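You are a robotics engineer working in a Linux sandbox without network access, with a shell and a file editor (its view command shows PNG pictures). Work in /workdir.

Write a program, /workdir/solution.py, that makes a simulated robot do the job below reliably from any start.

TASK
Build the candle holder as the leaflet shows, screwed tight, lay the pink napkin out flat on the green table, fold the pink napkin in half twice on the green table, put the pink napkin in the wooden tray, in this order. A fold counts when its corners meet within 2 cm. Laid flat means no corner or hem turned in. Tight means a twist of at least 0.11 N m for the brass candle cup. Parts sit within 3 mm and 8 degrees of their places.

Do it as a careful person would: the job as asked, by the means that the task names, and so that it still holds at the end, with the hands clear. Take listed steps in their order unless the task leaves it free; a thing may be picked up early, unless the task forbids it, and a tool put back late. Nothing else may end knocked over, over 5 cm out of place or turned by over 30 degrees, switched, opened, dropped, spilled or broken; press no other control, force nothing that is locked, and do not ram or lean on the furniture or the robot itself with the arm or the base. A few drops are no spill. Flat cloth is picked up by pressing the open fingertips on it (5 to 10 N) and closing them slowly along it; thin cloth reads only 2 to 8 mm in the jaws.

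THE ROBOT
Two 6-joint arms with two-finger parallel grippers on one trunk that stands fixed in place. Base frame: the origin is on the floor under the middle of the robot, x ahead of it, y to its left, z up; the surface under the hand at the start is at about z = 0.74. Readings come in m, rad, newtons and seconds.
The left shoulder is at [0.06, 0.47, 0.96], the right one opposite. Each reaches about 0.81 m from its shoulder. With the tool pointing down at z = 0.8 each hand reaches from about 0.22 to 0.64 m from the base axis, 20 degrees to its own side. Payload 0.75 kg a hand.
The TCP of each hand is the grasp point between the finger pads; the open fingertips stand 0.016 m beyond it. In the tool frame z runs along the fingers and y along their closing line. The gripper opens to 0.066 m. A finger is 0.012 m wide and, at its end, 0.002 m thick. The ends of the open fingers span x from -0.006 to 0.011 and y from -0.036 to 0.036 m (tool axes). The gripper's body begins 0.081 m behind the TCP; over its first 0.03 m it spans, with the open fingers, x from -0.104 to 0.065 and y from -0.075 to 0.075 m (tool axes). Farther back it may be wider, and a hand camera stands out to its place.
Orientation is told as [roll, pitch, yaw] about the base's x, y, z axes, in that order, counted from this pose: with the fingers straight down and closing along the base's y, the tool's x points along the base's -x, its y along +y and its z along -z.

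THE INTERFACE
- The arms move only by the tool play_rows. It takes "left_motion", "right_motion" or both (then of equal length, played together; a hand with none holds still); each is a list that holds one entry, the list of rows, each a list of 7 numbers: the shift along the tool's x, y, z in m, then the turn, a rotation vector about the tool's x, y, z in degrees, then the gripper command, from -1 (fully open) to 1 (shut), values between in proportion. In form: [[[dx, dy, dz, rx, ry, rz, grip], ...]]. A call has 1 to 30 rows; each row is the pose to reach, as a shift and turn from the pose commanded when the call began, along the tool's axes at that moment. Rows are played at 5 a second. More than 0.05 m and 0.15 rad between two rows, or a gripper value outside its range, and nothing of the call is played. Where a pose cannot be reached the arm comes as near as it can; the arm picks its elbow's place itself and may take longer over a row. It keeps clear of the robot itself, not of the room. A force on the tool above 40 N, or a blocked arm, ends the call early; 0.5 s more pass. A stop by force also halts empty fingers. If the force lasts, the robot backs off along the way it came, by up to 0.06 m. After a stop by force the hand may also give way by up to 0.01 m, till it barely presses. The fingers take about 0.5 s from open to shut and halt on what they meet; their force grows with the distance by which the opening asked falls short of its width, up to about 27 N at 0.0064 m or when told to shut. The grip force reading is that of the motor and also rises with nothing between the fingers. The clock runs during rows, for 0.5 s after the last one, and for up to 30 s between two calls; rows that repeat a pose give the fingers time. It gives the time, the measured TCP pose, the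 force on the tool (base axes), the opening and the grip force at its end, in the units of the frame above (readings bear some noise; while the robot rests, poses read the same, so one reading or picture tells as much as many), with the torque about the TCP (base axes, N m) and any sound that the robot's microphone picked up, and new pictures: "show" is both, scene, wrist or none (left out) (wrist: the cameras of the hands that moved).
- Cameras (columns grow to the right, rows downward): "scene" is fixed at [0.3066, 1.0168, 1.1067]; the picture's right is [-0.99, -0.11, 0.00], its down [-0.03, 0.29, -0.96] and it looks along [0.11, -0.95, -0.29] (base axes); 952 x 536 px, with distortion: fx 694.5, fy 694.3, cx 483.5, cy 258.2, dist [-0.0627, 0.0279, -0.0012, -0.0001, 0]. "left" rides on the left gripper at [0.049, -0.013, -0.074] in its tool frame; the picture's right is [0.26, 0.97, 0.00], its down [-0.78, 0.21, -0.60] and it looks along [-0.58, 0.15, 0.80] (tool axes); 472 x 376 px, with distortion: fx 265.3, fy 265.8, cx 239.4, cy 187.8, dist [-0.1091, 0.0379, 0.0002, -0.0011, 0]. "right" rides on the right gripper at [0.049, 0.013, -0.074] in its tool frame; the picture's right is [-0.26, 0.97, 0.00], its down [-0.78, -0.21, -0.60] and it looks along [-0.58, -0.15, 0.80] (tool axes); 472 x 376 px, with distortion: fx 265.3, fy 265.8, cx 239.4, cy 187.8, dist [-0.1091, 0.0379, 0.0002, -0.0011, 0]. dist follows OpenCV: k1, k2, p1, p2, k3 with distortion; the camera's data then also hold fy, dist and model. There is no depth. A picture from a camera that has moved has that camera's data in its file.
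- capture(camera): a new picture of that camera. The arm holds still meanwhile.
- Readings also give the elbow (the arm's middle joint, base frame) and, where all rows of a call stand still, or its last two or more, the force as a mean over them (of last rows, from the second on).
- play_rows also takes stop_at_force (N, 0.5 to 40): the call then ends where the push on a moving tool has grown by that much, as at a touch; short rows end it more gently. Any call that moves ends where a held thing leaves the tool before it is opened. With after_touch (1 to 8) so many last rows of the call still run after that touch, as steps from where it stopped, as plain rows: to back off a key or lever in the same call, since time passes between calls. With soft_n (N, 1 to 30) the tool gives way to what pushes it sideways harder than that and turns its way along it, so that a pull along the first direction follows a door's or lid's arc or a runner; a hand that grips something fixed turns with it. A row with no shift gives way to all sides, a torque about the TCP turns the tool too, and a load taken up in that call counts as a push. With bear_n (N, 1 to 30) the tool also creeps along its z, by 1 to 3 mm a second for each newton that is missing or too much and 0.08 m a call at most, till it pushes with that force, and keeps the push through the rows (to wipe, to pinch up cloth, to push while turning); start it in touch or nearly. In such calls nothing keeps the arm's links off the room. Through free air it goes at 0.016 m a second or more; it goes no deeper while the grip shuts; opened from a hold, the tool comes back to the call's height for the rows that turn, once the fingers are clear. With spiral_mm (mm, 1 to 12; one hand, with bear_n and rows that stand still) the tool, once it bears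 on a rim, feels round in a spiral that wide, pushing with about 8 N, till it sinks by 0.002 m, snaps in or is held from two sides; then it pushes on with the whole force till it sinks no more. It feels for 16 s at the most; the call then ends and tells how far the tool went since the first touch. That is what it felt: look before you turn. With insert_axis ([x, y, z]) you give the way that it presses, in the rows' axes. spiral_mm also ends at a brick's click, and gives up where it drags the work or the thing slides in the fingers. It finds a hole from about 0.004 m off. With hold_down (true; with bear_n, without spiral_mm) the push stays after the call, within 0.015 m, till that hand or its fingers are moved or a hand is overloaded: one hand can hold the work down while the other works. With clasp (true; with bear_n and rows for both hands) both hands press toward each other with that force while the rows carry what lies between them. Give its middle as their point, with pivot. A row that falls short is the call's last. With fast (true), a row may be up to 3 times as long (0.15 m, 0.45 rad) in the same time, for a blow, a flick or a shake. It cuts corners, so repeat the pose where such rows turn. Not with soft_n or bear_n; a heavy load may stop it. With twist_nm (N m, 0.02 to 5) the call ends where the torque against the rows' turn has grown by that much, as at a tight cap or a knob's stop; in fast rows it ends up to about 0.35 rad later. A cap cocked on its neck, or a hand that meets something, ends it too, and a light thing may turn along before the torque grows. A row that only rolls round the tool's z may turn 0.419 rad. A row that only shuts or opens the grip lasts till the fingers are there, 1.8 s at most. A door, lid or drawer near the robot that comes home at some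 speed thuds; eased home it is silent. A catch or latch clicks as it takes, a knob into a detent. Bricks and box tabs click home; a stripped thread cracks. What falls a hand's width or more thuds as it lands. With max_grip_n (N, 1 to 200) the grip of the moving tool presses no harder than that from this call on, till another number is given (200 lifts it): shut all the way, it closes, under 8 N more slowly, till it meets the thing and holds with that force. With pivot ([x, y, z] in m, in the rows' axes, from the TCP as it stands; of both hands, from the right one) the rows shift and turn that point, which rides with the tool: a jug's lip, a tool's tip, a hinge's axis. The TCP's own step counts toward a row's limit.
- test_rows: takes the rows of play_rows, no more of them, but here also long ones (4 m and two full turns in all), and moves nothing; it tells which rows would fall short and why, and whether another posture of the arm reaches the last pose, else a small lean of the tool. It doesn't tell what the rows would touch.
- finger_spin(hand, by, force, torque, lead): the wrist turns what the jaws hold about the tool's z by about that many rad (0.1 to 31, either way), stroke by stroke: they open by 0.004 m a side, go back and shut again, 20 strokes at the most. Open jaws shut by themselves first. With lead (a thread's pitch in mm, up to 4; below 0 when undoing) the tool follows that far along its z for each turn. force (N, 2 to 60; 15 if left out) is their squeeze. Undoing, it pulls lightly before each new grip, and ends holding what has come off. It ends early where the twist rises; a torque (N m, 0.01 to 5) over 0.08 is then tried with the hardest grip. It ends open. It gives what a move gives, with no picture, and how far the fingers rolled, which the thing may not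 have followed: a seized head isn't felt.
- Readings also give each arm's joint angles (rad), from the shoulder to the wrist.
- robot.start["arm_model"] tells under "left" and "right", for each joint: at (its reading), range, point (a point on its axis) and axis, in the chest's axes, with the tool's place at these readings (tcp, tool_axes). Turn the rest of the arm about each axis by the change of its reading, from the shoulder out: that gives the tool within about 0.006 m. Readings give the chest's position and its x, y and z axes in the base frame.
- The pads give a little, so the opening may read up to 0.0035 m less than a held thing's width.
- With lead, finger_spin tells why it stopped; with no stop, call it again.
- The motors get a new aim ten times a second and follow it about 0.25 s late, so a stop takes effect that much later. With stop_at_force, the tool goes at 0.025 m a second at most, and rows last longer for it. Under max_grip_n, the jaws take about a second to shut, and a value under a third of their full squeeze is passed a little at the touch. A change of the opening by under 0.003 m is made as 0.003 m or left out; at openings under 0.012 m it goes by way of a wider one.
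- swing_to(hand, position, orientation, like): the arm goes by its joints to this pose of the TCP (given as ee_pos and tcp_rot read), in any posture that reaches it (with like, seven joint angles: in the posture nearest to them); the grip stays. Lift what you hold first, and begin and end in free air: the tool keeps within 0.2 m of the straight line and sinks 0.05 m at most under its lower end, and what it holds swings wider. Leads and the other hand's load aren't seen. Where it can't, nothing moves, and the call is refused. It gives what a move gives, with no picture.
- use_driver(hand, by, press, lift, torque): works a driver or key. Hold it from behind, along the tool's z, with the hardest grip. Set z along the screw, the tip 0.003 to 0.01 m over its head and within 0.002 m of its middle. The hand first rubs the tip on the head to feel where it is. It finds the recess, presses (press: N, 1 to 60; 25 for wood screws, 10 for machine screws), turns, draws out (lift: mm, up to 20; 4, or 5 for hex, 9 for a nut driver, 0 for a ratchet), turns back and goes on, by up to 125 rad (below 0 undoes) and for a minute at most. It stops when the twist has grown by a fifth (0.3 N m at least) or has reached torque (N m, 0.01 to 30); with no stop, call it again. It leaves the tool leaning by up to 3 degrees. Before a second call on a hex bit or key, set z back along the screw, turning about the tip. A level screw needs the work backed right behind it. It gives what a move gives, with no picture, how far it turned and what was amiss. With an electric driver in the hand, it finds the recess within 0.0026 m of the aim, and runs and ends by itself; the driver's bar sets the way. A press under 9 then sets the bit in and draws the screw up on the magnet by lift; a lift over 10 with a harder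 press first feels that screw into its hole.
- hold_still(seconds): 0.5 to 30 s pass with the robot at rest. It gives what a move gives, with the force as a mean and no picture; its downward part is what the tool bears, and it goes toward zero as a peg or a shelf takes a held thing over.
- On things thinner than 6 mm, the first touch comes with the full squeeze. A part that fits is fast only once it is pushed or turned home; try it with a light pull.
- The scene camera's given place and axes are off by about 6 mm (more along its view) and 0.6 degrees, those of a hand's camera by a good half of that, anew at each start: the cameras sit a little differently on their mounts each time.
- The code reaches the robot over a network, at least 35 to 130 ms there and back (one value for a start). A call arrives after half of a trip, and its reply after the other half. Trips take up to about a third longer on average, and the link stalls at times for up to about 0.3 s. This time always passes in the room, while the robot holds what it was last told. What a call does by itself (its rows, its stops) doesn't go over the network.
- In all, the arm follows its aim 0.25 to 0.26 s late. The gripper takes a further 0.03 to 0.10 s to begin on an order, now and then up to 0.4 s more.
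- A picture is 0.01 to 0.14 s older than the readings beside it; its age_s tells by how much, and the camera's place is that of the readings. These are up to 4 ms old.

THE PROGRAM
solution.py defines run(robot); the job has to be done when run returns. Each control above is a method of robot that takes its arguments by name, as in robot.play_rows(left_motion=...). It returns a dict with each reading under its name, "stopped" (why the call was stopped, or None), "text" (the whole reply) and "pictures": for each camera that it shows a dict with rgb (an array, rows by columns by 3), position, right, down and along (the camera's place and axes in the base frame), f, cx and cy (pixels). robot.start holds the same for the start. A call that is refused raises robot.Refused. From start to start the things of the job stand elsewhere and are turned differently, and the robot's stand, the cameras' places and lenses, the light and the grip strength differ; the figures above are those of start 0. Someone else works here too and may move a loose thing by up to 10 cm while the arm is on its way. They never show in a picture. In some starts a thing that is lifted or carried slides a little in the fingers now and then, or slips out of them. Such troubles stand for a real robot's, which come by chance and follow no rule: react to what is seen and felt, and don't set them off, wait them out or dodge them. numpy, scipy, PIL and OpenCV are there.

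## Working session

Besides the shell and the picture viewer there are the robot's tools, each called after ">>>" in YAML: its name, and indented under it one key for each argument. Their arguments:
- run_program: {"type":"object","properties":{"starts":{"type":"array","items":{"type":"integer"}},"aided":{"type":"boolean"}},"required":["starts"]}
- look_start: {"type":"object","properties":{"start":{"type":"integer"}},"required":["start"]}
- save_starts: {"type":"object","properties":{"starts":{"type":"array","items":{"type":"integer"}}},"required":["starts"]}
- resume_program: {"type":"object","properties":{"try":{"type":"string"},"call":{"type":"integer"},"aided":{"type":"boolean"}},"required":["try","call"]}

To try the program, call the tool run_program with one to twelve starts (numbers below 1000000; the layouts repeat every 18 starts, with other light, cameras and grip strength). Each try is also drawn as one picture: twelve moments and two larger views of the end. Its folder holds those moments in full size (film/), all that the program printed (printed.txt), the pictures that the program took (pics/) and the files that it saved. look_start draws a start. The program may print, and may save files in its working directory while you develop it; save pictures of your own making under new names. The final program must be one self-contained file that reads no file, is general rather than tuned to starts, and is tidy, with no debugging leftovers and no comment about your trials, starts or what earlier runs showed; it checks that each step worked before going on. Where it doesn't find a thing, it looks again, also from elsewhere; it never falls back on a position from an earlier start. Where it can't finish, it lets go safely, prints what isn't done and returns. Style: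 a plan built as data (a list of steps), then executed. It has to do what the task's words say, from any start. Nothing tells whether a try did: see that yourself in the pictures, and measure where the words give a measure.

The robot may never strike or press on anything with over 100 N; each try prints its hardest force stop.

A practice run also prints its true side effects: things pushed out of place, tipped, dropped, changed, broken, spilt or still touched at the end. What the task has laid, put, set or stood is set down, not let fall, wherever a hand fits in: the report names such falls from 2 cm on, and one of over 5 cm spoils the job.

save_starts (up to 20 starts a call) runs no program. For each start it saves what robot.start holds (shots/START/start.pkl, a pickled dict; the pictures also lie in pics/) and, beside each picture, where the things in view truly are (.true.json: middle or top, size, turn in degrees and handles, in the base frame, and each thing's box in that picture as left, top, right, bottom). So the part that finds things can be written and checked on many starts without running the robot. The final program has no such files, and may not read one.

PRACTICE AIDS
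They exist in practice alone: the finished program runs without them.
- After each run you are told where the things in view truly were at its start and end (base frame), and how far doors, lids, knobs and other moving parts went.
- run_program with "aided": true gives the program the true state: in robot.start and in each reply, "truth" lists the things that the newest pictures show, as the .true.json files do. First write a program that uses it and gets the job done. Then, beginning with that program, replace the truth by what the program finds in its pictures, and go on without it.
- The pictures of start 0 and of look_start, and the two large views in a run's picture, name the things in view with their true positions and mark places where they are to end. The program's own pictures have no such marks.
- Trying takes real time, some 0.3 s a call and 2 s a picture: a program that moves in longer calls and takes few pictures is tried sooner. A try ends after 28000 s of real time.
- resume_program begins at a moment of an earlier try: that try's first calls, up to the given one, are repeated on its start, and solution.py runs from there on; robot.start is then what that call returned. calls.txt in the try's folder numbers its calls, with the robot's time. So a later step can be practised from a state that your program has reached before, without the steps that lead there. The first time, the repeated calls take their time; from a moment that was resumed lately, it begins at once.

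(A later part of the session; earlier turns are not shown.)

```bash
cd /workdir; wc -l src/*.py dev/z*.py; cat src/65_napkin.py
```

```text
   149 src/10_geometry.py
   396 src/20_robot.py
    80 src/25_planning.py
   240 src/30_calibration.py
    91 src/40_seeing.py
   255 src/50_parts_seeing.py
   455 src/55_holder.py
   185 src/60_napkin_seeing.py
   508 src/65_napkin.py
    58 src/80_plan.py
    27 dev/z0.py
    10 dev/z1.py
    30 dev/z2.py
     5 dev/z3.py
     5 dev/z4.py
    30 dev/z5.py
     4 dev/z6.py
    18 dev/z7.py
     5 dev/z8.py
  2551 total
# --------------------------------------------------------------------------------------------
# Laying out, folding and putting away the napkin
# --------------------------------------------------------------------------------------------

NEAR, FAR = -1, 1       # the hem by which the napkin is swept out
HEM_SPAN = 0.204        # of the hands as they hold a hem taut
HEM_DROP = 0.3          # how far the napkin then hangs down, about
RUN_UP = {NEAR: 0.235, FAR: 0.21}       # how far behind the middle of its site it hangs
FOLD_DROP = 0.142       # and how far it hangs from a crease
CREASE_SPAN = 0.286     # of the hands as they pinch the first crease
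SHORT_SPAN = 0.118      # and the second
TRAIL = 0.11            # the folded napkin follows a hand like a rod of this length
TAUT = 0.012            # they draw a crease out by this much
EMPTY = 0.0008          # shut fingers read less than this if they hold no cloth
DOUBLED = 0.0026        # more than this on a ridge of two layers
BUNCH = 0.007           # and more than this if a crease stands crosswise between them


def drawn_back(arm, pose, height, way):
    """A pose raised, and moved toward the arm's shoulder but not over the stand."""
    pos = pose[0] + np.r_[-way * toward(arm.bearing(pose[0])), height]
    return np.maximum(pos, [min(pose[0][0], 0.26), -np.inf, -np.inf]), pose[1]


def square(centre, angle):
    """The corners of the napkin lying flat, in the order of Napkin.quad."""
    return centre + SIDE / 2 * np.array([(-1, 1), (-1, -1), (1, -1), (1, 1)]) @ turn(UP * angle)[:2, :2].T


class Folder:
    """Both hands' work on the napkin."""

    def __init__(self, body, room, views):
        self.body, self.room = body, room
        self.napkin = Napkin(views, room.map.outline(grown(room.map.anywhere(is_pink) & ~room.map.anywhere(is_table), 2)).mean(0), 0.18)
        self.swept = [FAR]      # the hems by which it has been swept out
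        self.closed = None      # the heading from its middle to its closed corner, once it is folded twice
        self.site = None        # the centre and heading of the square where it is laid out

    # Seeing

    def look(self, centre=None):
        """See the napkin anew from both sides, and from more places until it shows whole."""
        body, centre, views, napkin = self.body, self.napkin.centre if centre is None else centre, [], None
        for back, yaw, lean, aside in ((0.04, 1.8, 0.3, 0), (0.16, 1.2, -0.15, 0), (0.04, 1.8, 0.3, -0.2), (0.04, 1.8, 0.3, 0.2)):
            x, y = np.clip(centre + [0, aside], (0.39, -0.12), (0.5, 0.12))
            body.travel({arm: (at((x - back, y + 0.24 * arm.side), 0.31), attitude(-yaw * arm.side, lean)) for arm in body.arms}, grip=-1)
            views += [body.view(arm) for arm in body.arms]
            try:
                napkin = Napkin(views, centre)
            except Again:
                centre = np.array([x, y])
                continue
            centre = napkin.centre
            if napkin.whole:
                break
        if not napkin:
            raise Failed("the napkin is not to be seen")
        self.napkin = napkin
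        dev_look(self)
        return napkin

    def look_at_tray(self):
        """Views of the tray from two sides."""
        arm, centre, views = self.body.right, self.room.tray[0] if self.room.tray else np.array([0.48, -0.33]), []
        for yaw in (0.9, -0.6):
            self.body.travel({arm: arm.reaching(at(centre - 0.08 * toward(yaw), 0.26), attitude(yaw, -0.2))}, grip=-1)
            views.append(self.body.view(arm))
        return views, centre

    def find_tray(self):
        tray = find_tray(*self.look_at_tray())
        say("W tray", tray, self.room.tray, self.body.robot.truth.get("wooden tray", {}).get("centre"))
        self.room.tray = tray or self.room.tray
        if not self.room.tray:
            raise Again("the tray is not to be seen")

    # Planning

    def plan(self, stations, stiffness=0.3):
        """The cost and the poses for these stations, clear of all that stands on the table."""
        boxes = [Box(box.middle, box.axes, box.half + 0.008) for box in self.room.boxes()]
        return plan_hands(stations, [TABLE] + boxes, stiffness)

    def sites(self, half, run_up, easiest, work):
        """Centres and headings where a rectangle has room and the hands can do their work, the best first.

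        The run-up lies beyond its side along the heading. The search starts from the sites that suit the
        arms best, each as x, y and heading. For a site, work gives the lists of stations that must be in reach.
        """
        ranked = []
        for (x, y, angle), dx, dy, swing in itertools.product(easiest, range(-2, 8), range(-5, 9), range(-2, 3)):
            site = np.array([x + 0.0125 * dx, y + 0.016 * dy]), angle + 0.1 * swing
            room, edge = self.room.clearance(*site, half)
            if room > 0.004 and edge > 0.015:
                beyond = self.room.clearance(site[0] + toward(site[1]) * half[0], site[1], (run_up, half[1] - 0.02))[0]
                tight = max(0.035 - room, 0) + max(0.03 - edge, 0) + 0.3 * max(0.01 - beyond, 0)
                ranked.append((tight + 0.007 * norm([dx, dy, swing]), site))
        for _, site in sorted(ranked, key=lambda entry: entry[0])[:250]:
            if all(self.plan(job[::-1])[1] for job in work(site)):
                yield site

    def hem_stations(self, site, hem, span):
        """For the hands that hold a hem: to let the napkin hang, trail it over the site and spread the hem."""
        (centre, angle), back = site, -RUN_UP[hem]
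        steps = [(back, HEM_DROP + 0.02, 0, 0.6), (back, HEM_DROP, 0, 0.6), (back + 0.03, HEM_DROP - 0.035, 0, 0.6),
                 (back + 0.1, HEM_DROP - 0.075, 0, 0.6), (0.01, 0.12, 0, 0.3), (0.12, 0.02, 0, 0),
                 (0.123, 0.001, -0.026, 0), (0.157, 0.001, HEM_GAP + 0.041, 0)]
        return [in_line(self.body.arms, centre + toward(angle) * hem * way, across(toward(angle)), max(span + wider, 0.175),
                        height, angle + math.pi / 2, 0, slack) for way, height, wider, slack in steps]

    def corner_stations(self, corners, diagonal):
        """For shut fingers just inside the ends of one diagonal, of corners in the order of Napkin.quad."""
        left, right = corners[[0, 2] if diagonal else [3, 1]]
        return in_line(self.body.arms, (left + right) / 2, unit(left - right), norm(left - right) - 0.03, 0.001, math.pi / 2, 0, 0.6)

    def crease_stations(self, site, span, steps):
        """For the hands that hold a crease across a site's heading."""
        centre, angle = site
        return [in_line(self.body.arms, centre + toward(angle) * way, across(toward(angle)), span, height, angle, tilt, slack)
                for way, height, tilt, slack in steps]

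    def lifting(self, site, span):
        """Stations to take a crease and lift it."""
        return (self.crease_stations(site, span, [(0, 0.001, 0, 0)])
                + self.crease_stations(site, span + TAUT, [(0, FOLD_DROP + 0.03, 0, 0.9)]))

    def laying(self, site, span, tilt):
        """Stations to trail the hanging halves over a site and lay their crease along its side.

        The less the layers bend at the tilted fingers, the less they shift against each other.
        """
        stations = self.crease_stations(site, span + TAUT, [(0.13, FOLD_DROP + 0.028, 0, 0.9), (0.125, FOLD_DROP + 0.01, tilt / 2, 0.9),
                                                            (0.035, FOLD_DROP - 0.035, tilt, 0.9), (-0.055, 0.04 * tilt, tilt, tilt - 0.2)])
        stations[-1][self.body.left].slack = 0.15
        return stations

    # Moving

    def onto_line(self, arm, pose):
        """The pose just below an arm's hand, shifted so that the nearest white line runs midway between its fingers."""
        way = unit(pose[1][:2, 1])
        offset = line_offset(self.body.view(arm), (pose[0] + TIP * pose[1][:, 2])[:2], way)
        say("W line", arm.name, (offset * way).round(4))
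        return pose[0] + np.r_[offset * way, 0], pose[1]

    def come_down(self, poses, gap, press, astride=False):
        """Bring the fingertips down on the cloth from above, astride a white line if asked, and press; an idle hand is parked."""
        body = self.body
        body.travel({arm: drawn_back(arm, poses[arm], 0.16, 0.07) if arm in poses else park_pose(arm) for arm in body.arms},
                    grip=grip_for(gap), max_grip_n=200)
        body.move({arm: [drawn_back(arm, pose, 0.14, 0.02), raised(pose, 0.025)] for arm, pose in poses.items()})
        if astride:
            poses.update({arm: self.onto_line(arm, pose) for arm, pose in poses.items()})
        goals, astray = dict(poses), list(poses)
        for _ in range(4 if astride else 1):
            for arm in astray if _ else ():
                poses[arm] = poses[arm][0] + (goals[arm][0] - arm.pos) * [0.8, 0.8, 0], poses[arm][1]
            body.move({arm: [raised(poses[arm], 0.008)] for arm in astray}, speed=0.05)
            if body.follow({arm: [raised(poses[arm], 0.003)] + [poses[arm]] * 3 for arm in astray}, press=[0, 0, press / 2, press]):
                self.rise(poses)
                raise Again("a hand has come down on something")
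            astray = [arm for arm in astray if abs((goals[arm][0] - arm.pos) @ arm.rot[:, 1]) > 0.0018]
            if astride: say("W e", [(1000 * (arm.pos - goals[arm][0]) @ arm.rot).round(1) for arm in poses])
            if not astray:
                break

    def rise(self, arms):
        """Lift the hands off the cloth and apart."""
        self.body.move({arm: [raised(arm.pose, 0.05)] for arm in arms}, speed=0.1)
        self.body.move({arm: [drawn_back(arm, arm.pose, 0.09, 0.02), drawn_back(arm, arm.pose, 0.11, 0.07)] for arm in arms})

    def gather(self, poses, wide, narrow, press):
        """Close the pressing fingers slowly. Where the robot stops because the cloth slips, press anew and go on."""
        for _ in range(4):
            widths = np.linspace(wide, narrow, math.ceil((wide - narrow) / 0.0041) + 1)[1:]
            stopped = self.body.still(poses, [grip_for(width) for width in widths])
            wide = max(arm.width for arm in poses)
            if not stopped or wide < narrow + 0.003:
                return
            say("W regather", wide)
            self.body.follow({arm: [pose] * 2 for arm, pose in poses.items()}, grip=grip_for(wide), press=[press / 2, press])

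    def pinch(self, poses, gap, press, deep=False, astride=False):
        """Pinch up the cloth under the fingertips, and make sure that each hand has it.

        For a deep pinch the fingers stop pressing before they shut, so that they also get the layer beneath.
        They squeeze hard only on what is thin, since a bunch would tangle.
        """
        body = self.body
        self.come_down(poses, gap, press, astride)
        f = [round(arm.force[2]) for arm in poses]
        self.gather(poses, gap, max(gap - 0.036, 0.014), press)
        w0 = [arm.width for arm in poses]
        if not deep:
            body.still(poses, [1, 1, 1], max_grip_n=10)
        body.follow({arm: [pose, pose, raised(pose, 0.002), raised(pose, 0.004)] for arm, pose in poses.items()}, press=[press / 2, press / 4, 0, 0])
        if deep:
            body.still(poses, [1, 1, 1], max_grip_n=4)
        w1 = [arm.width for arm in poses]
        body.still(poses, [1, 1], max_grip_n=200 if max(arm.width for arm in poses) < BUNCH else 10)
        say("W pinch", f, w0, w1, [arm.width for arm in poses])
        if min(arm.width for arm in poses) < EMPTY:
            self.unpinch(poses, gap)
            raise Again("the fingers have not got the napkin")

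    def unpinch(self, poses, gap):
        """Open the fingers on the table, so that they spread again what they have gathered."""
        self.body.follow({arm: [pose] * 2 for arm, pose in poses.items()}, press=[2, 4])
        self.body.still(poses, [grip_for(width) for width in np.linspace(0.014, gap + 0.004, 8)], max_grip_n=200)
        self.rise(poses)

    def carry(self, path, speed, rest=0):
        """Carry the cloth through a list of {arm: pose}. Tells whether each hand still has it."""
        if self.body.move(legs(path), speed=speed, rest=rest):
            self.body.move(legs(path[-1:]), speed=speed)
        say("W carried", [arm.width for arm in path[0]], dev_corners(self.body))
        return min(arm.width for arm in path[0]) > EMPTY

    def release(self, arms, shift):
        self.body.still(arms, [grip_for(0.015), grip_for(0.025)], max_grip_n=200)
        self.body.move({arm: [(arm.pos + np.r_[shift, 0.004], arm.rot)] for arm in arms}, speed=0.06)
        self.rise(arms)

    def drag(self, start, end, gap=0, press=2.5, speed=0.06):
        """Press the fingers on the cloth and slide it over the table."""
        self.come_down(start, gap, press)
        say("W down", [(1000 * (arm.pos - pose[0])).round() for arm, pose in start.items()], [arm.force.round() for arm in start])
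        for _ in range(3):
            self.body.move(legs([end]), speed=speed, press=press)
            say("W slid", [(1000 * (arm.pos - pose[0])).round() for arm, pose in end.items()], [arm.force.round() for arm in start])
            if max(norm((pose[0] - arm.pos)[:2]) for arm, pose in end.items()) < 0.004:
                break
        self.rise(end)

    def tug(self, places, shift):
        """Slide the napkin with one hand, by the first of these places where a hand can do that."""
        for xy in places:
            poses = min((self.plan([{arm: Station(at(xy + share * shift, 0.001), math.pi / 2, 0, 0.6)} for share in (0, 1)])
                         for arm in self.body.arms), key=lambda plan: plan[0])[1]
            if poses:
                say("W tug", xy, shift)
                return self.drag(*poses)
        raise Failed("the napkin is out of reach")

    # Steps

    def uncover(self):
        """Pull the napkin off any part that lies under it."""
        for part in PARTS:
            xy = self.room.places[part]
            for _ in range(3):
                cloth = self.napkin.map.xy[self.napkin.map.anywhere(is_pink) & grown(self.napkin.mask, -5)]
                far = np.linalg.norm(cloth - xy, axis=1)
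                if far.min() > part.radius + 0.003:
                    break
                way = unit(self.napkin.centre - xy)
                order = np.argsort(np.linalg.norm(cloth - xy - way * (part.radius + 0.03), axis=1))
                self.tug(cloth[order[:3000:300]], 0.06 * way)
< truncated lines 281-287 >
...hem in (NEAR, FAR)]
                    + [[self.corner_stations(square(*site), diagonal)] for diagonal in (0, 1)])

        self.site = next(self.sites((SIDE / 2, SIDE / 2), 0.05, [(0.412, 0, 0)], work), None)
        say("W site", self.site)
        if not self.site:
            raise Failed("there is no room to lay out the napkin")

    def hems(self):
        """What may be hems, the likeliest first: a cost, the way it faces and the steps along the rim to its ends."""
        stale = {hem: 0.6 * (self.swept[-1] == hem) + 3 * (self.swept[-2:] == [hem] * 2) for hem in (NEAR, FAR)}
        return sorted((stale[hem] - score, hem, first, last) for hem in stale
                      for score, first, last in self.napkin.hems(hem * toward(self.site[1])))

    def plan_sweep(self, hems, over=False):
        """The way and the poses to sweep the napkin out, or over, by the first of these hems that is in reach; or None."""
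        arms, napkin, (centre, angle) = self.body.arms, self.napkin, self.site
        level = angle + math.pi / 2
        for (cost, hem, first, last), swing in itertools.product(hems, (0, 0.3, 0.6)):
            margins, places, lines = napkin.spots(first, last, hem)
            middle, chord, way = places.mean(0), places[0] - places[1], -hem if over else hem
            turned = wrap(heading(chord) - level)
            askew = turned + np.array([wrap(heading(hem * line) - heading(chord)) for line in lines])
            askew -= np.clip(askew, -swing, swing)
            stations = [{arm: Station(at(xy, 0.001), level + own) for arm, xy, own in zip(arms, places, askew)}]
            if any(self.room.floor_at(xy, level + own) != 0 for xy, own in zip(places, askew)) or not self.plan(stations)[1]:
                continue
            span = np.clip(min((last - first) * napkin.map.step + 0.013, SIDE) - margins.sum() - HEM_GAP, 0.175, HEM_SPAN)
            start, end = middle - 0.015 * hem * toward(angle + turned), (middle + centre - 0.21 * way * toward(angle)) / 2
            for share, slack in ((0, 0.45), (0.5, 0.6), (1, 0.6)):
                wide = span + (1 - share) * min(norm(chord) + 0.02 - span, 0)
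                stations.append(in_line(arms, start + share * (end - start), toward(level + (1 - share) * turned), wide, 0.07 + 0.2 * share, 0, 0, slack))
                for arm, own in zip(arms, askew):
                    stations[-1][arm].closing = level + (1 - share) * (own + turned) / 2
            poses = self.plan(stations + self.hem_stations(self.site, way, span))[1]
            if poses:
                say("W sweep", hem, last - first, swing, round(turned, 2), round(-cost, 2), (1000 * margins).round().astype(int).tolist(), *places, "over" * over)
                for arm, own in zip(arms, askew):      # a leaning hand holds the pinched ridge up or down
                    ridge = poses[0][arm][1].T @ np.r_[across(hem * toward(level + own)), 0]
                    for held in poses[-7:-4]:
                        held[arm] = raised(held[arm], -0.032 * (held[arm][1] @ ridge)[2])
                return way, poses
        return None

    def stretch(self, hem, first, last):
        """Draw the ends of a hem apart and more nearly abreast, so that both hands can take it."""
        left, right = self.napkin.spots(first, last, hem)[1]
        middle, line = (left + right) / 2, unit(left - right)
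        for share in (0.5, 0):
            turned = heading(line) + share * wrap(self.site[1] + math.pi / 2 - heading(line))
            ends = [(middle, line, norm(left - right)), (middle - 0.025 * hem * across(line), toward(turned), 0.225)]
            if poses := self.plan([in_line(self.body.arms, *end, 0.001, math.pi / 2, 0, 0.6) for end in ends])[1]:
                say("W stretch", left, right, share)
                return self.drag(*poses)

    def stroke(self, xy, way):
        """Hold the napkin down with one finger, and stroke it out this way past a place with the other."""
        for swing in (0, -0.3, 0.3):
            line = toward(heading(way) + swing)
            poses = min((self.plan([{arm: Station(at(xy - inset * line, 0.001), heading(line))} for inset in (0.04, 0.009)], 20)
                         for arm in self.body.arms), key=lambda plan: plan[0])[1]
            if poses:
                say("W stroke", xy, way, swing)
                start, end = poses
                self.come_down(start, 0.004, 2.5)
                self.body.follow({arm: [between(start[arm], end[arm], k / 8) for k in range(1, 9)] for arm in start},
                                 grip=[grip_for(width) for width in np.linspace(0.012, OPENING, 8)], press=2.5)
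                return self.rise(start)

    def sweep(self, hem, poses):
        """Lift the napkin by a hem, trail it over the table, and spread that hem as the fingers open."""
        body, (down, spread) = self.body, poses[-2:]
        self.pinch(poses[0], HEM_GAP, 7)
        self.swept.append(hem)
        self.carry([{arm: raised(pose, 0.025) for arm, pose in poses[0].items()}] + poses[1:-6], 0.15, rest=3)
        self.carry(poses[-6:-2], 0.14)
        self.carry([down], 0.05)
        body.follow({arm: [pose] * 2 for arm, pose in down.items()}, press=[1, 2])
        body.follow({arm: [between(down[arm], spread[arm], k / 8) for k in range(1, 9)] for arm in body.arms},
                    grip=[grip_for(width) for width in np.minimum(0.014 + 0.0072 * np.arange(8), 0.05)], press=2, max_grip_n=200)
        self.rise(body.arms)

    def square_up(self):
        """Draw the ends of the slacker diagonal out to where they belong."""
        quad, (centre, angle) = self.napkin.quad, self.site
        spokes = quad - quad.mean(0)
        own = heading([dot(spokes, square(0, 0)).sum(), dot(spokes, square(0, math.pi / 2)).sum()])
        diagonal = int(self.napkin.diagonals.argmin() == 0)
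        for share in (0.2, 0.6, 1.0):
            site = quad.mean(0) + share * (centre - quad.mean(0)), own + share * (angle - own)
            poses = self.plan([self.corner_stations(corners, diagonal) for corners in (quad, square(*site))])[1]
            if poses and (min(self.room.clearance(*site, (SIDE / 2, SIDE / 2))) > 0.008 or share == 1):
                say("W square", diagonal, share, site)
                return self.drag(*poses)

    def fetch(self):
        """Pinch the napkin with one hand, wherever that can be done, and trail it onto its site."""
        napkin, centre = self.napkin, self.site[0]
        places = napkin.map.xy[::12, ::12][grown(napkin.mask, -20)[::12, ::12]]
        way = unit(centre - napkin.centre)
        for xy, closing in itertools.product(places[np.argsort(-places @ way)], np.arange(4) * math.pi / 4):
            floor = self.room.floor_at(xy, closing)
            if floor is None:
                continue
            path = [(xy, floor + 0.001, 0), ((xy + centre) / 2, 0.2, 0.9), (centre + 0.04 * way, 0.16, 0.9), (centre + 0.08 * way, 0.015, 0.6)]
            poses = min((self.plan([{arm: Station(at(place, height), closing, 0, slack)} for place, height, slack in path])
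                         for arm in self.body.arms), key=lambda plan: plan[0])[1]
            if poses:
                say("W fetch", xy, closing, floor)
                self.pinch(poses[0], HEM_GAP, 8)
                self.carry([{arm: raised(pose, 0.05) for arm, pose in poses[0].items()}] + poses[1:], 0.12)
                return self.release(poses[0], (0, 0))
        raise Failed("the napkin is out of reach")

    def lay_flat(self):
        """Sweep the napkin out by one hem after another, and draw it square, until it lies flat."""
        napkin = self.look()
        for _ in range(20):
            if sweep := self.plan_sweep():
                self.sweep(*sweep)
            else:
                self.fetch()
            napkin = self.look()
            for _ in range(3):
                if napkin.is_open() and napkin.missing.max() < 0.02 and not napkin.is_flat():
                    self.square_up()
                    napkin = self.look()
            if napkin.is_flat():
                return
        raise Failed("the napkin does not come to lie flat")

    def plan_fold(self, start, span, sites, tilt):
        """Poses to pinch a crease across the heading of start, lift it so that the halves hang together, and lay them down.

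        They go onto that site where the hands change their lean least; it is returned too.
        """
        plans = []
        for site in itertools.islice(sites, 25):
            midway = (start[0] + site[0] + 0.13 * toward(site[1])) / 2, start[1] + wrap(site[1] - start[1]) / 2
            cost, poses = self.plan(self.lifting(start, span) + self.lifting(midway, span)[1:] + self.laying(site, span, tilt), 60)
            if poses:
                plans.append((cost + 0.005 * len(plans), poses, site))
        if not plans:
            raise Undone("the napkin lies out of reach for folding")
        _, poses, site = min(plans, key=lambda plan: plan[0])
        say("W fold", start, site, round(span, 3), [[round(math.asin(p[arm][1][2, 0] / math.hypot(p[arm][1][2, 0], p[arm][1][2, 2])), 1) for p in poses] for arm in self.body.arms], [round(math.asin(abs(p[1][2, 1])), 2) for p in poses[-1].values()])
        return poses, site

    def fold(self, poses, site, layers, gap=0.05, press=7):
        """Make a planned fold of one layer or two."""
        body = self.body
        self.pinch(poses[0], gap, press, deep=True, astride=True)
        if max(arm.width for arm in body.arms) > BUNCH or (layers == 2 and body.left.width < DOUBLED):
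            self.unpinch(poses[0], gap)
            raise Undone("the fingers have not got the crease")
        self.swept += [NEAR, NEAR]
        self.carry(poses[1:-2], 0.12, rest=3)
        self.carry(poses[-2:], 0.1)
        self.release(body.arms, -0.025 * toward(site[1]))

    def fold_once(self):
        """Fold the far half onto the near one, and lay them aslant, so that both hands reach the next crease."""
        def work(site):
            return ([self.lifting((site[0] + [0.004, stray], site[1] - math.pi / 2), SHORT_SPAN) for stray in (-0.014, 0.014)]
                    + [self.laying(site, CREASE_SPAN, 0.55)])

        if not self.napkin.is_flat():
            raise Undone("the napkin does not lie flat")
        near_left, near_right, far_right, far_left = quad = self.napkin.quad
        line = unit(near_left + far_left - near_right - far_right)
        middle = np.mean(self.napkin.chord(quad.mean(0), line), 0)
        sites = self.sites((SIDE / 4, SIDE / 2), 0.05, [(0.395, 0.07, 0.28)], work)
        poses, site = self.plan_fold((middle, heading(line) - math.pi / 2), CREASE_SPAN, sites, 0.55)
        self.fold(poses, site, 1)
        if not self.look(site[0]).is_folded(SIDE / 2, SIDE):
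            raise Undone("the halves of the napkin do not meet")

    def fold_again(self):
        """Fold both layers in half, and lay them with their closed corner in reach of the right hand."""
        def work(site):
            lead = site[1] - 0.75 * math.pi
            return [[{self.body.right: Station(at(site[0] + 0.085 * toward(lead) + 0.008, 0.001), lead + math.pi / 2)}],
                    self.laying(site, SHORT_SPAN, 0.85)]

        napkin = self.napkin
        if not napkin.is_folded(SIDE / 2, SIDE) or napkin.sizes[0] > napkin.sizes[1]:
            raise Undone("the napkin does not lie folded in half")
        middle = napkin.chord(napkin.centre, toward(napkin.angle))[1] - (0.023 + SHORT_SPAN / 2) * toward(napkin.angle)
        sites = self.sites((SIDE / 4, SIDE / 4), 0.05, [(0.45, 0.02, -0.8)], work)
        poses, site = self.plan_fold((middle, napkin.angle - math.pi / 2), SHORT_SPAN, sites, 0.85)
        v = dev_variant(self.body)
        self.fold(poses, site, 2, [0.05, 0.057][v % 2], [10, 7][v // 2 % 2])
        self.closed = site[1] - 0.75 * math.pi
        if not self.look(site[0]).is_folded(SIDE / 2, SIDE / 2):
            say("W NOT FOLDED")

    def plan_carry(self):
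        """Poses to draw the folded napkin by its closed corner along a curve and over the rim, till it lies amid the tray."""
        arm, napkin, (centre, angle) = self.body.right, self.napkin, self.room.tray
        lead = self.closed + wrap(4 * (napkin.angle + math.pi / 4 - self.closed)) / 4
        start = napkin.rim[(napkin.rim @ toward(lead)).argmax()] - 0.028 * toward(lead)
        share, plans = np.linspace(0, 1, 41), []
        for way in np.arange(-2.8, 0.3, 0.2):
            trailing = way
            for _ in range(3):
                end = centre + 0.087 * toward(trailing)
                knots = [start, start + 0.08 * toward(lead), end - 0.2 * toward(way), end]
                curve = sum(math.comb(3, k) * np.outer(share ** k * (1 - share) ** (3 - k), knot) for k, knot in enumerate(knots))
                trailing = lead
                for step in np.diff(curve, axis=0):
                    trailing += step @ across(toward(trailing)) / TRAIL
            askew = abs(wrap(4 * (trailing - angle) + math.pi)) / 4
            headings = np.unwrap([heading(step) for step in np.gradient(curve, axis=0)])
            gone = np.r_[0, np.cumsum(np.linalg.norm(np.diff(curve, axis=0), axis=1))]
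            heights = np.minimum(np.minimum(0.001 + 0.8 * gone, 0.08), 0.016 + 0.6 * (gone[-1] - gone))
            path = list(zip(curve, heights, headings))[::4] + [(end, TRAY_FLOOR + 0.002, headings[-1])]
            for swing in (0, -0.4, 0.4, -0.8, 0.8) if askew < 0.33 else ():
                cost, poses = self.plan([{arm: Station(at(xy, height), turned + swing + math.pi / 2, 0, 0.45 * (height > 0.02))}
                                         for xy, height, turned in path], 3)
                if poses:
                    plans.append((cost + np.abs(np.diff(headings)).sum() + 2 * abs(swing) + 15 * askew ** 2, poses, way, trailing, askew, swing))
        if not plans:
            raise Undone("the folded napkin is out of reach")
        say("W carry kind", round(lead, 2), [np.round([p[0], *p[2:]], 2).tolist() for p in sorted(plans, key=lambda p: p[0])[:2]])
        return min(plans, key=lambda plan: plan[0])[1]

    def put_in_tray(self):
        arm = self.body.right
        if not self.napkin.is_folded(SIDE / 2, SIDE / 2):
            raise Undone("the napkin does not lie folded")
        poses = self.plan_carry()
        self.pinch(poses[0], 0.045, 9)
        self.carry(poses[1:3], 0.1)
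        self.carry(poses[3:5], 0.1)
        self.carry(poses[5:-1], 0.1)
        self.body.follow({arm: [poses[-1][arm]] * 2}, press=[1, 2])
        self.body.still([arm], [grip_for(width) for width in np.linspace(0.014, 0.044, 6)], max_grip_n=200)
        self.rise([arm])
        views, centre = self.look_at_tray()
        self.napkin = Napkin(views, centre)
        tray = find_tray(views, centre, (is_wood, is_cloth))
        say("W in tray", tray, self.room.tray, self.room.within_tray(self.napkin.rim))
        dev_look(self)
```

```bash
cd /workdir; cat dev/z7.py; cat dev/z8.py; cat dev/z2.py; cat dev/z1.py; cat src/80_plan.py; cat dev/mk.sh
```

```text
def blunt(f):
    n=f.napkin; t=np.array(f.body.robot.truth['pink napkin']['own_corners'])[3,:2]; k=np.linalg.norm(n.quad-t,axis=1).argmin()
    q=n.quad; M=q[k-1]+q[k-3]-q[k-2]; R=n.rim[np.linalg.norm(n.rim-M,axis=1).argmin()]; say('W blunt',k,M,R,round(1000*n.depth(t))); return R,unit(M-q[k-2]),n.depth(t)>0.008
def inward(f,xy,way,press):
    poses=min((f.plan([{arm:Station(at(xy-inset*way,0.001),heading(way))} for inset in (0.037,0.06)],20) for arm in f.body.arms),key=lambda p:p[0])[1]
    start,end=poses; f.come_down(start,0.06,press)
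    f.body.follow({arm:[between(start[arm],end[arm],k/10) for k in range(1,11)] for arm in start},grip=[grip_for(w) for w in np.linspace(0.056,0.014,10)],press=press)
    say('W in',dev_corners(f.body)); f.rise(start)
def experiment(robot):
    robot=Recorder(robot); body=Body(robot); load_cal(body,'1'); room,b,f=dev_restore(body,'044_start1/state045.pkl'); f.choose_site()
    f.look(np.array([0.45,0])); R,way,t=blunt(f)
    inward(f,R,way,8); f.look(); R,way,t=blunt(f)
    if not t: return
    f.swept=[NEAR,NEAR]; f.sweep(*f.plan_sweep([h for h in f.hems() if h[1]==FAR],True)); f.look(); R,way,t=blunt(f)
    f.stroke(R,way); f.look(); R,way,t=blunt(f)
    f.sweep(*f.plan_sweep(f.hems())); f.look()
def run(robot):
    experiment(robot)
KEYS=[4,22,40,58,11,29,47,65,1,10,15,51]
VARIANTS=dict(zip(KEYS,[0,1,3,1,1,0,3,0,1,0,1,0]))
def run(robot):
    robot,body,room,b,f=dev_setup(robot)
    dev_execute(robot,room,b,f,make_plan(b,f)[9:15],1250)
def dev_clear(body,room,b):
    arm=body.left; ty=room.tray[0][1]+0.335 if room.tray else 0
    def true_places():
        body.view()
        for p in PARTS: room.places[p]=true_of(body,p)[:2]
    true_places()
    for _ in range(6):
        near=[p for p in PARTS if room.places[p][1]-p.radius<0.285]
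        if not near: break
        p=max(near,key=lambda p:room.places[p][1]); x,y=room.places[p]
        rot=attitude(-math.pi/2); g=grip_for(min(1.3*p.radius,0.06))
        a=arm.reaching(at((x,y-p.radius-0.02),0.004),rot); z=arm.reaching(at((x,0.30+0.3*p.radius),0.004),rot)
        body.travel({arm:raised(a,0.11)},grip=g); body.go(arm,a); body.go(arm,z,speed=0.1); body.go(arm,raised(z,0.11))
        true_places()
    say('W cleared',{p.name:room.places[p].round(2).tolist() for p in PARTS})
    body.travel({arm:park_pose(arm)})
def dev_setup(robot,clear=True):
    robot=Recorder(robot); body=Body(robot); key=dev_key(robot); f0=f'/workdir/dev/cal/room{key}.pkl'
    if os.path.exists(f0):
        load_cal(body,key); room,b,f=dev_restore(body,f'../dev/cal/room{key}.pkl')
        if robot.start['t']<0.5: body.travel({arm:park_pose(arm) for arm in body.arms})
    else:
        views,spots,share,unsure=calibrate(body)
        pickle.dump([(a.offsets,a.mount,0,a.table) for a in body.arms],open(f'/workdir/dev/cal/{key}.pkl','wb'))
        room=Room(views,spots); b=Builder(body,room); f=Folder(body,room,views); del views
        body.travel({arm:park_pose(arm) for arm in body.arms})
        if not room.tray: f.find_tray()
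        dev_save(robot,room,b,f); open(f0,'wb').write(open(f'state{robot.n:03d}.pkl','rb').read())
    if clear and robot.start['t']<0.5: dev_clear(body,room,b)
    return robot,body,room,b,f
VARIANTS={0:0,2:1,3:2,4:3,6:4,8:5,10:0,11:2,12:1,13:4,15:3,17:5}
def run(robot):
    robot=Recorder(robot); body=Body(robot)
    views,spots,share,unsure=calibrate(body)
    if os.path.exists('.link'): pickle.dump([(a.offsets,a.mount,0,a.table) for a in body.arms],open(f'/workdir/dev/cal/{dev_key(robot)}.pkl','wb'))
    room=Room(views,spots); b=Builder(body,room); f=Folder(body,room,views); del views
    plan=make_plan(b,f)
    if dev_key(robot)=='11' or os.environ.get('CLOTH'): plan=plan[:1]+plan[9:]
    dev_execute(robot,room,b,f,plan,4800)
    body.travel({arm: park_pose(arm) for arm in body.arms})
# --------------------------------------------------------------------------------------------
# The plan
# --------------------------------------------------------------------------------------------

@dataclasses.dataclass(eq=False)
class Step:
    """One step of the job. Its action checks its own result and raises if that is amiss."""

    name: str
    action: object
    recover: object         # what is done before another try
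    undone: str = None      # the step to go back to when the work so far no longer holds
    tries: int = 8


def make_plan(builder, folder):
    build, relook, flat = builder.recover, folder.look, "lay the napkin out flat"
    return [Step("pull the napkin off the parts", folder.uncover, relook),
            Step("set the foot where there is room", builder.set_foot, build),
            Step("find the stud", builder.look_at_holder, build),
            Step("put the leaf collar on the stud", functools.partial(builder.thread, COLLAR), build),
            Step("put the berry ring on the stud", functools.partial(builder.thread, RING), build),
            Step("put the drip dish on the stud", functools.partial(builder.thread, DISH), build),
            Step("screw the candle cup tight", builder.screw_cup, build),
            Step("move the holder out of the way", builder.clear_holder, build),
            Step("stand the candle in its cup", builder.stand_candle, build),
            Step("find room for the napkin", folder.choose_site, relook),
            Step(flat, folder.lay_flat, None, tries=20),
            Step("fold the napkin in half", folder.fold_once, relook, flat),
            Step("fold the napkin in half again", folder.fold_again, relook, flat),
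            Step("find the tray", folder.find_tray, None),
            Step("put the napkin in the tray", folder.put_in_tray, relook, flat)]


def execute(plan):
    """Do the steps in their order, trying again after a mishap. Returns the steps that are not done."""
    names, mishaps, index, mend = [step.name for step in plan], dict.fromkeys(plan, 0), 0, None
    while index < len(plan):
        step = plan[index]
        say("W STEP", step.name)
        try:
            if mend:
                mend()
            step.action()
            index, mend = index + 1, None
        except Failed as trouble:
            say("W AGAIN", trouble)
            print(f"{step.name}: {trouble}")
            mishaps[step] += 1
            if not isinstance(trouble, Again) or mishaps[step] == step.tries:
                break
            if isinstance(trouble, Undone):
                index, mend = names.index(step.undone), None
            else:
                mend = step.recover
    return names[index:]


#!/bin/bash
cd /workdir; cat src/*.py dev/devtools.py $(for f in "$@"; do echo dev/$f; done) > solution.py; python3 -m py_compile solution.py && date
```

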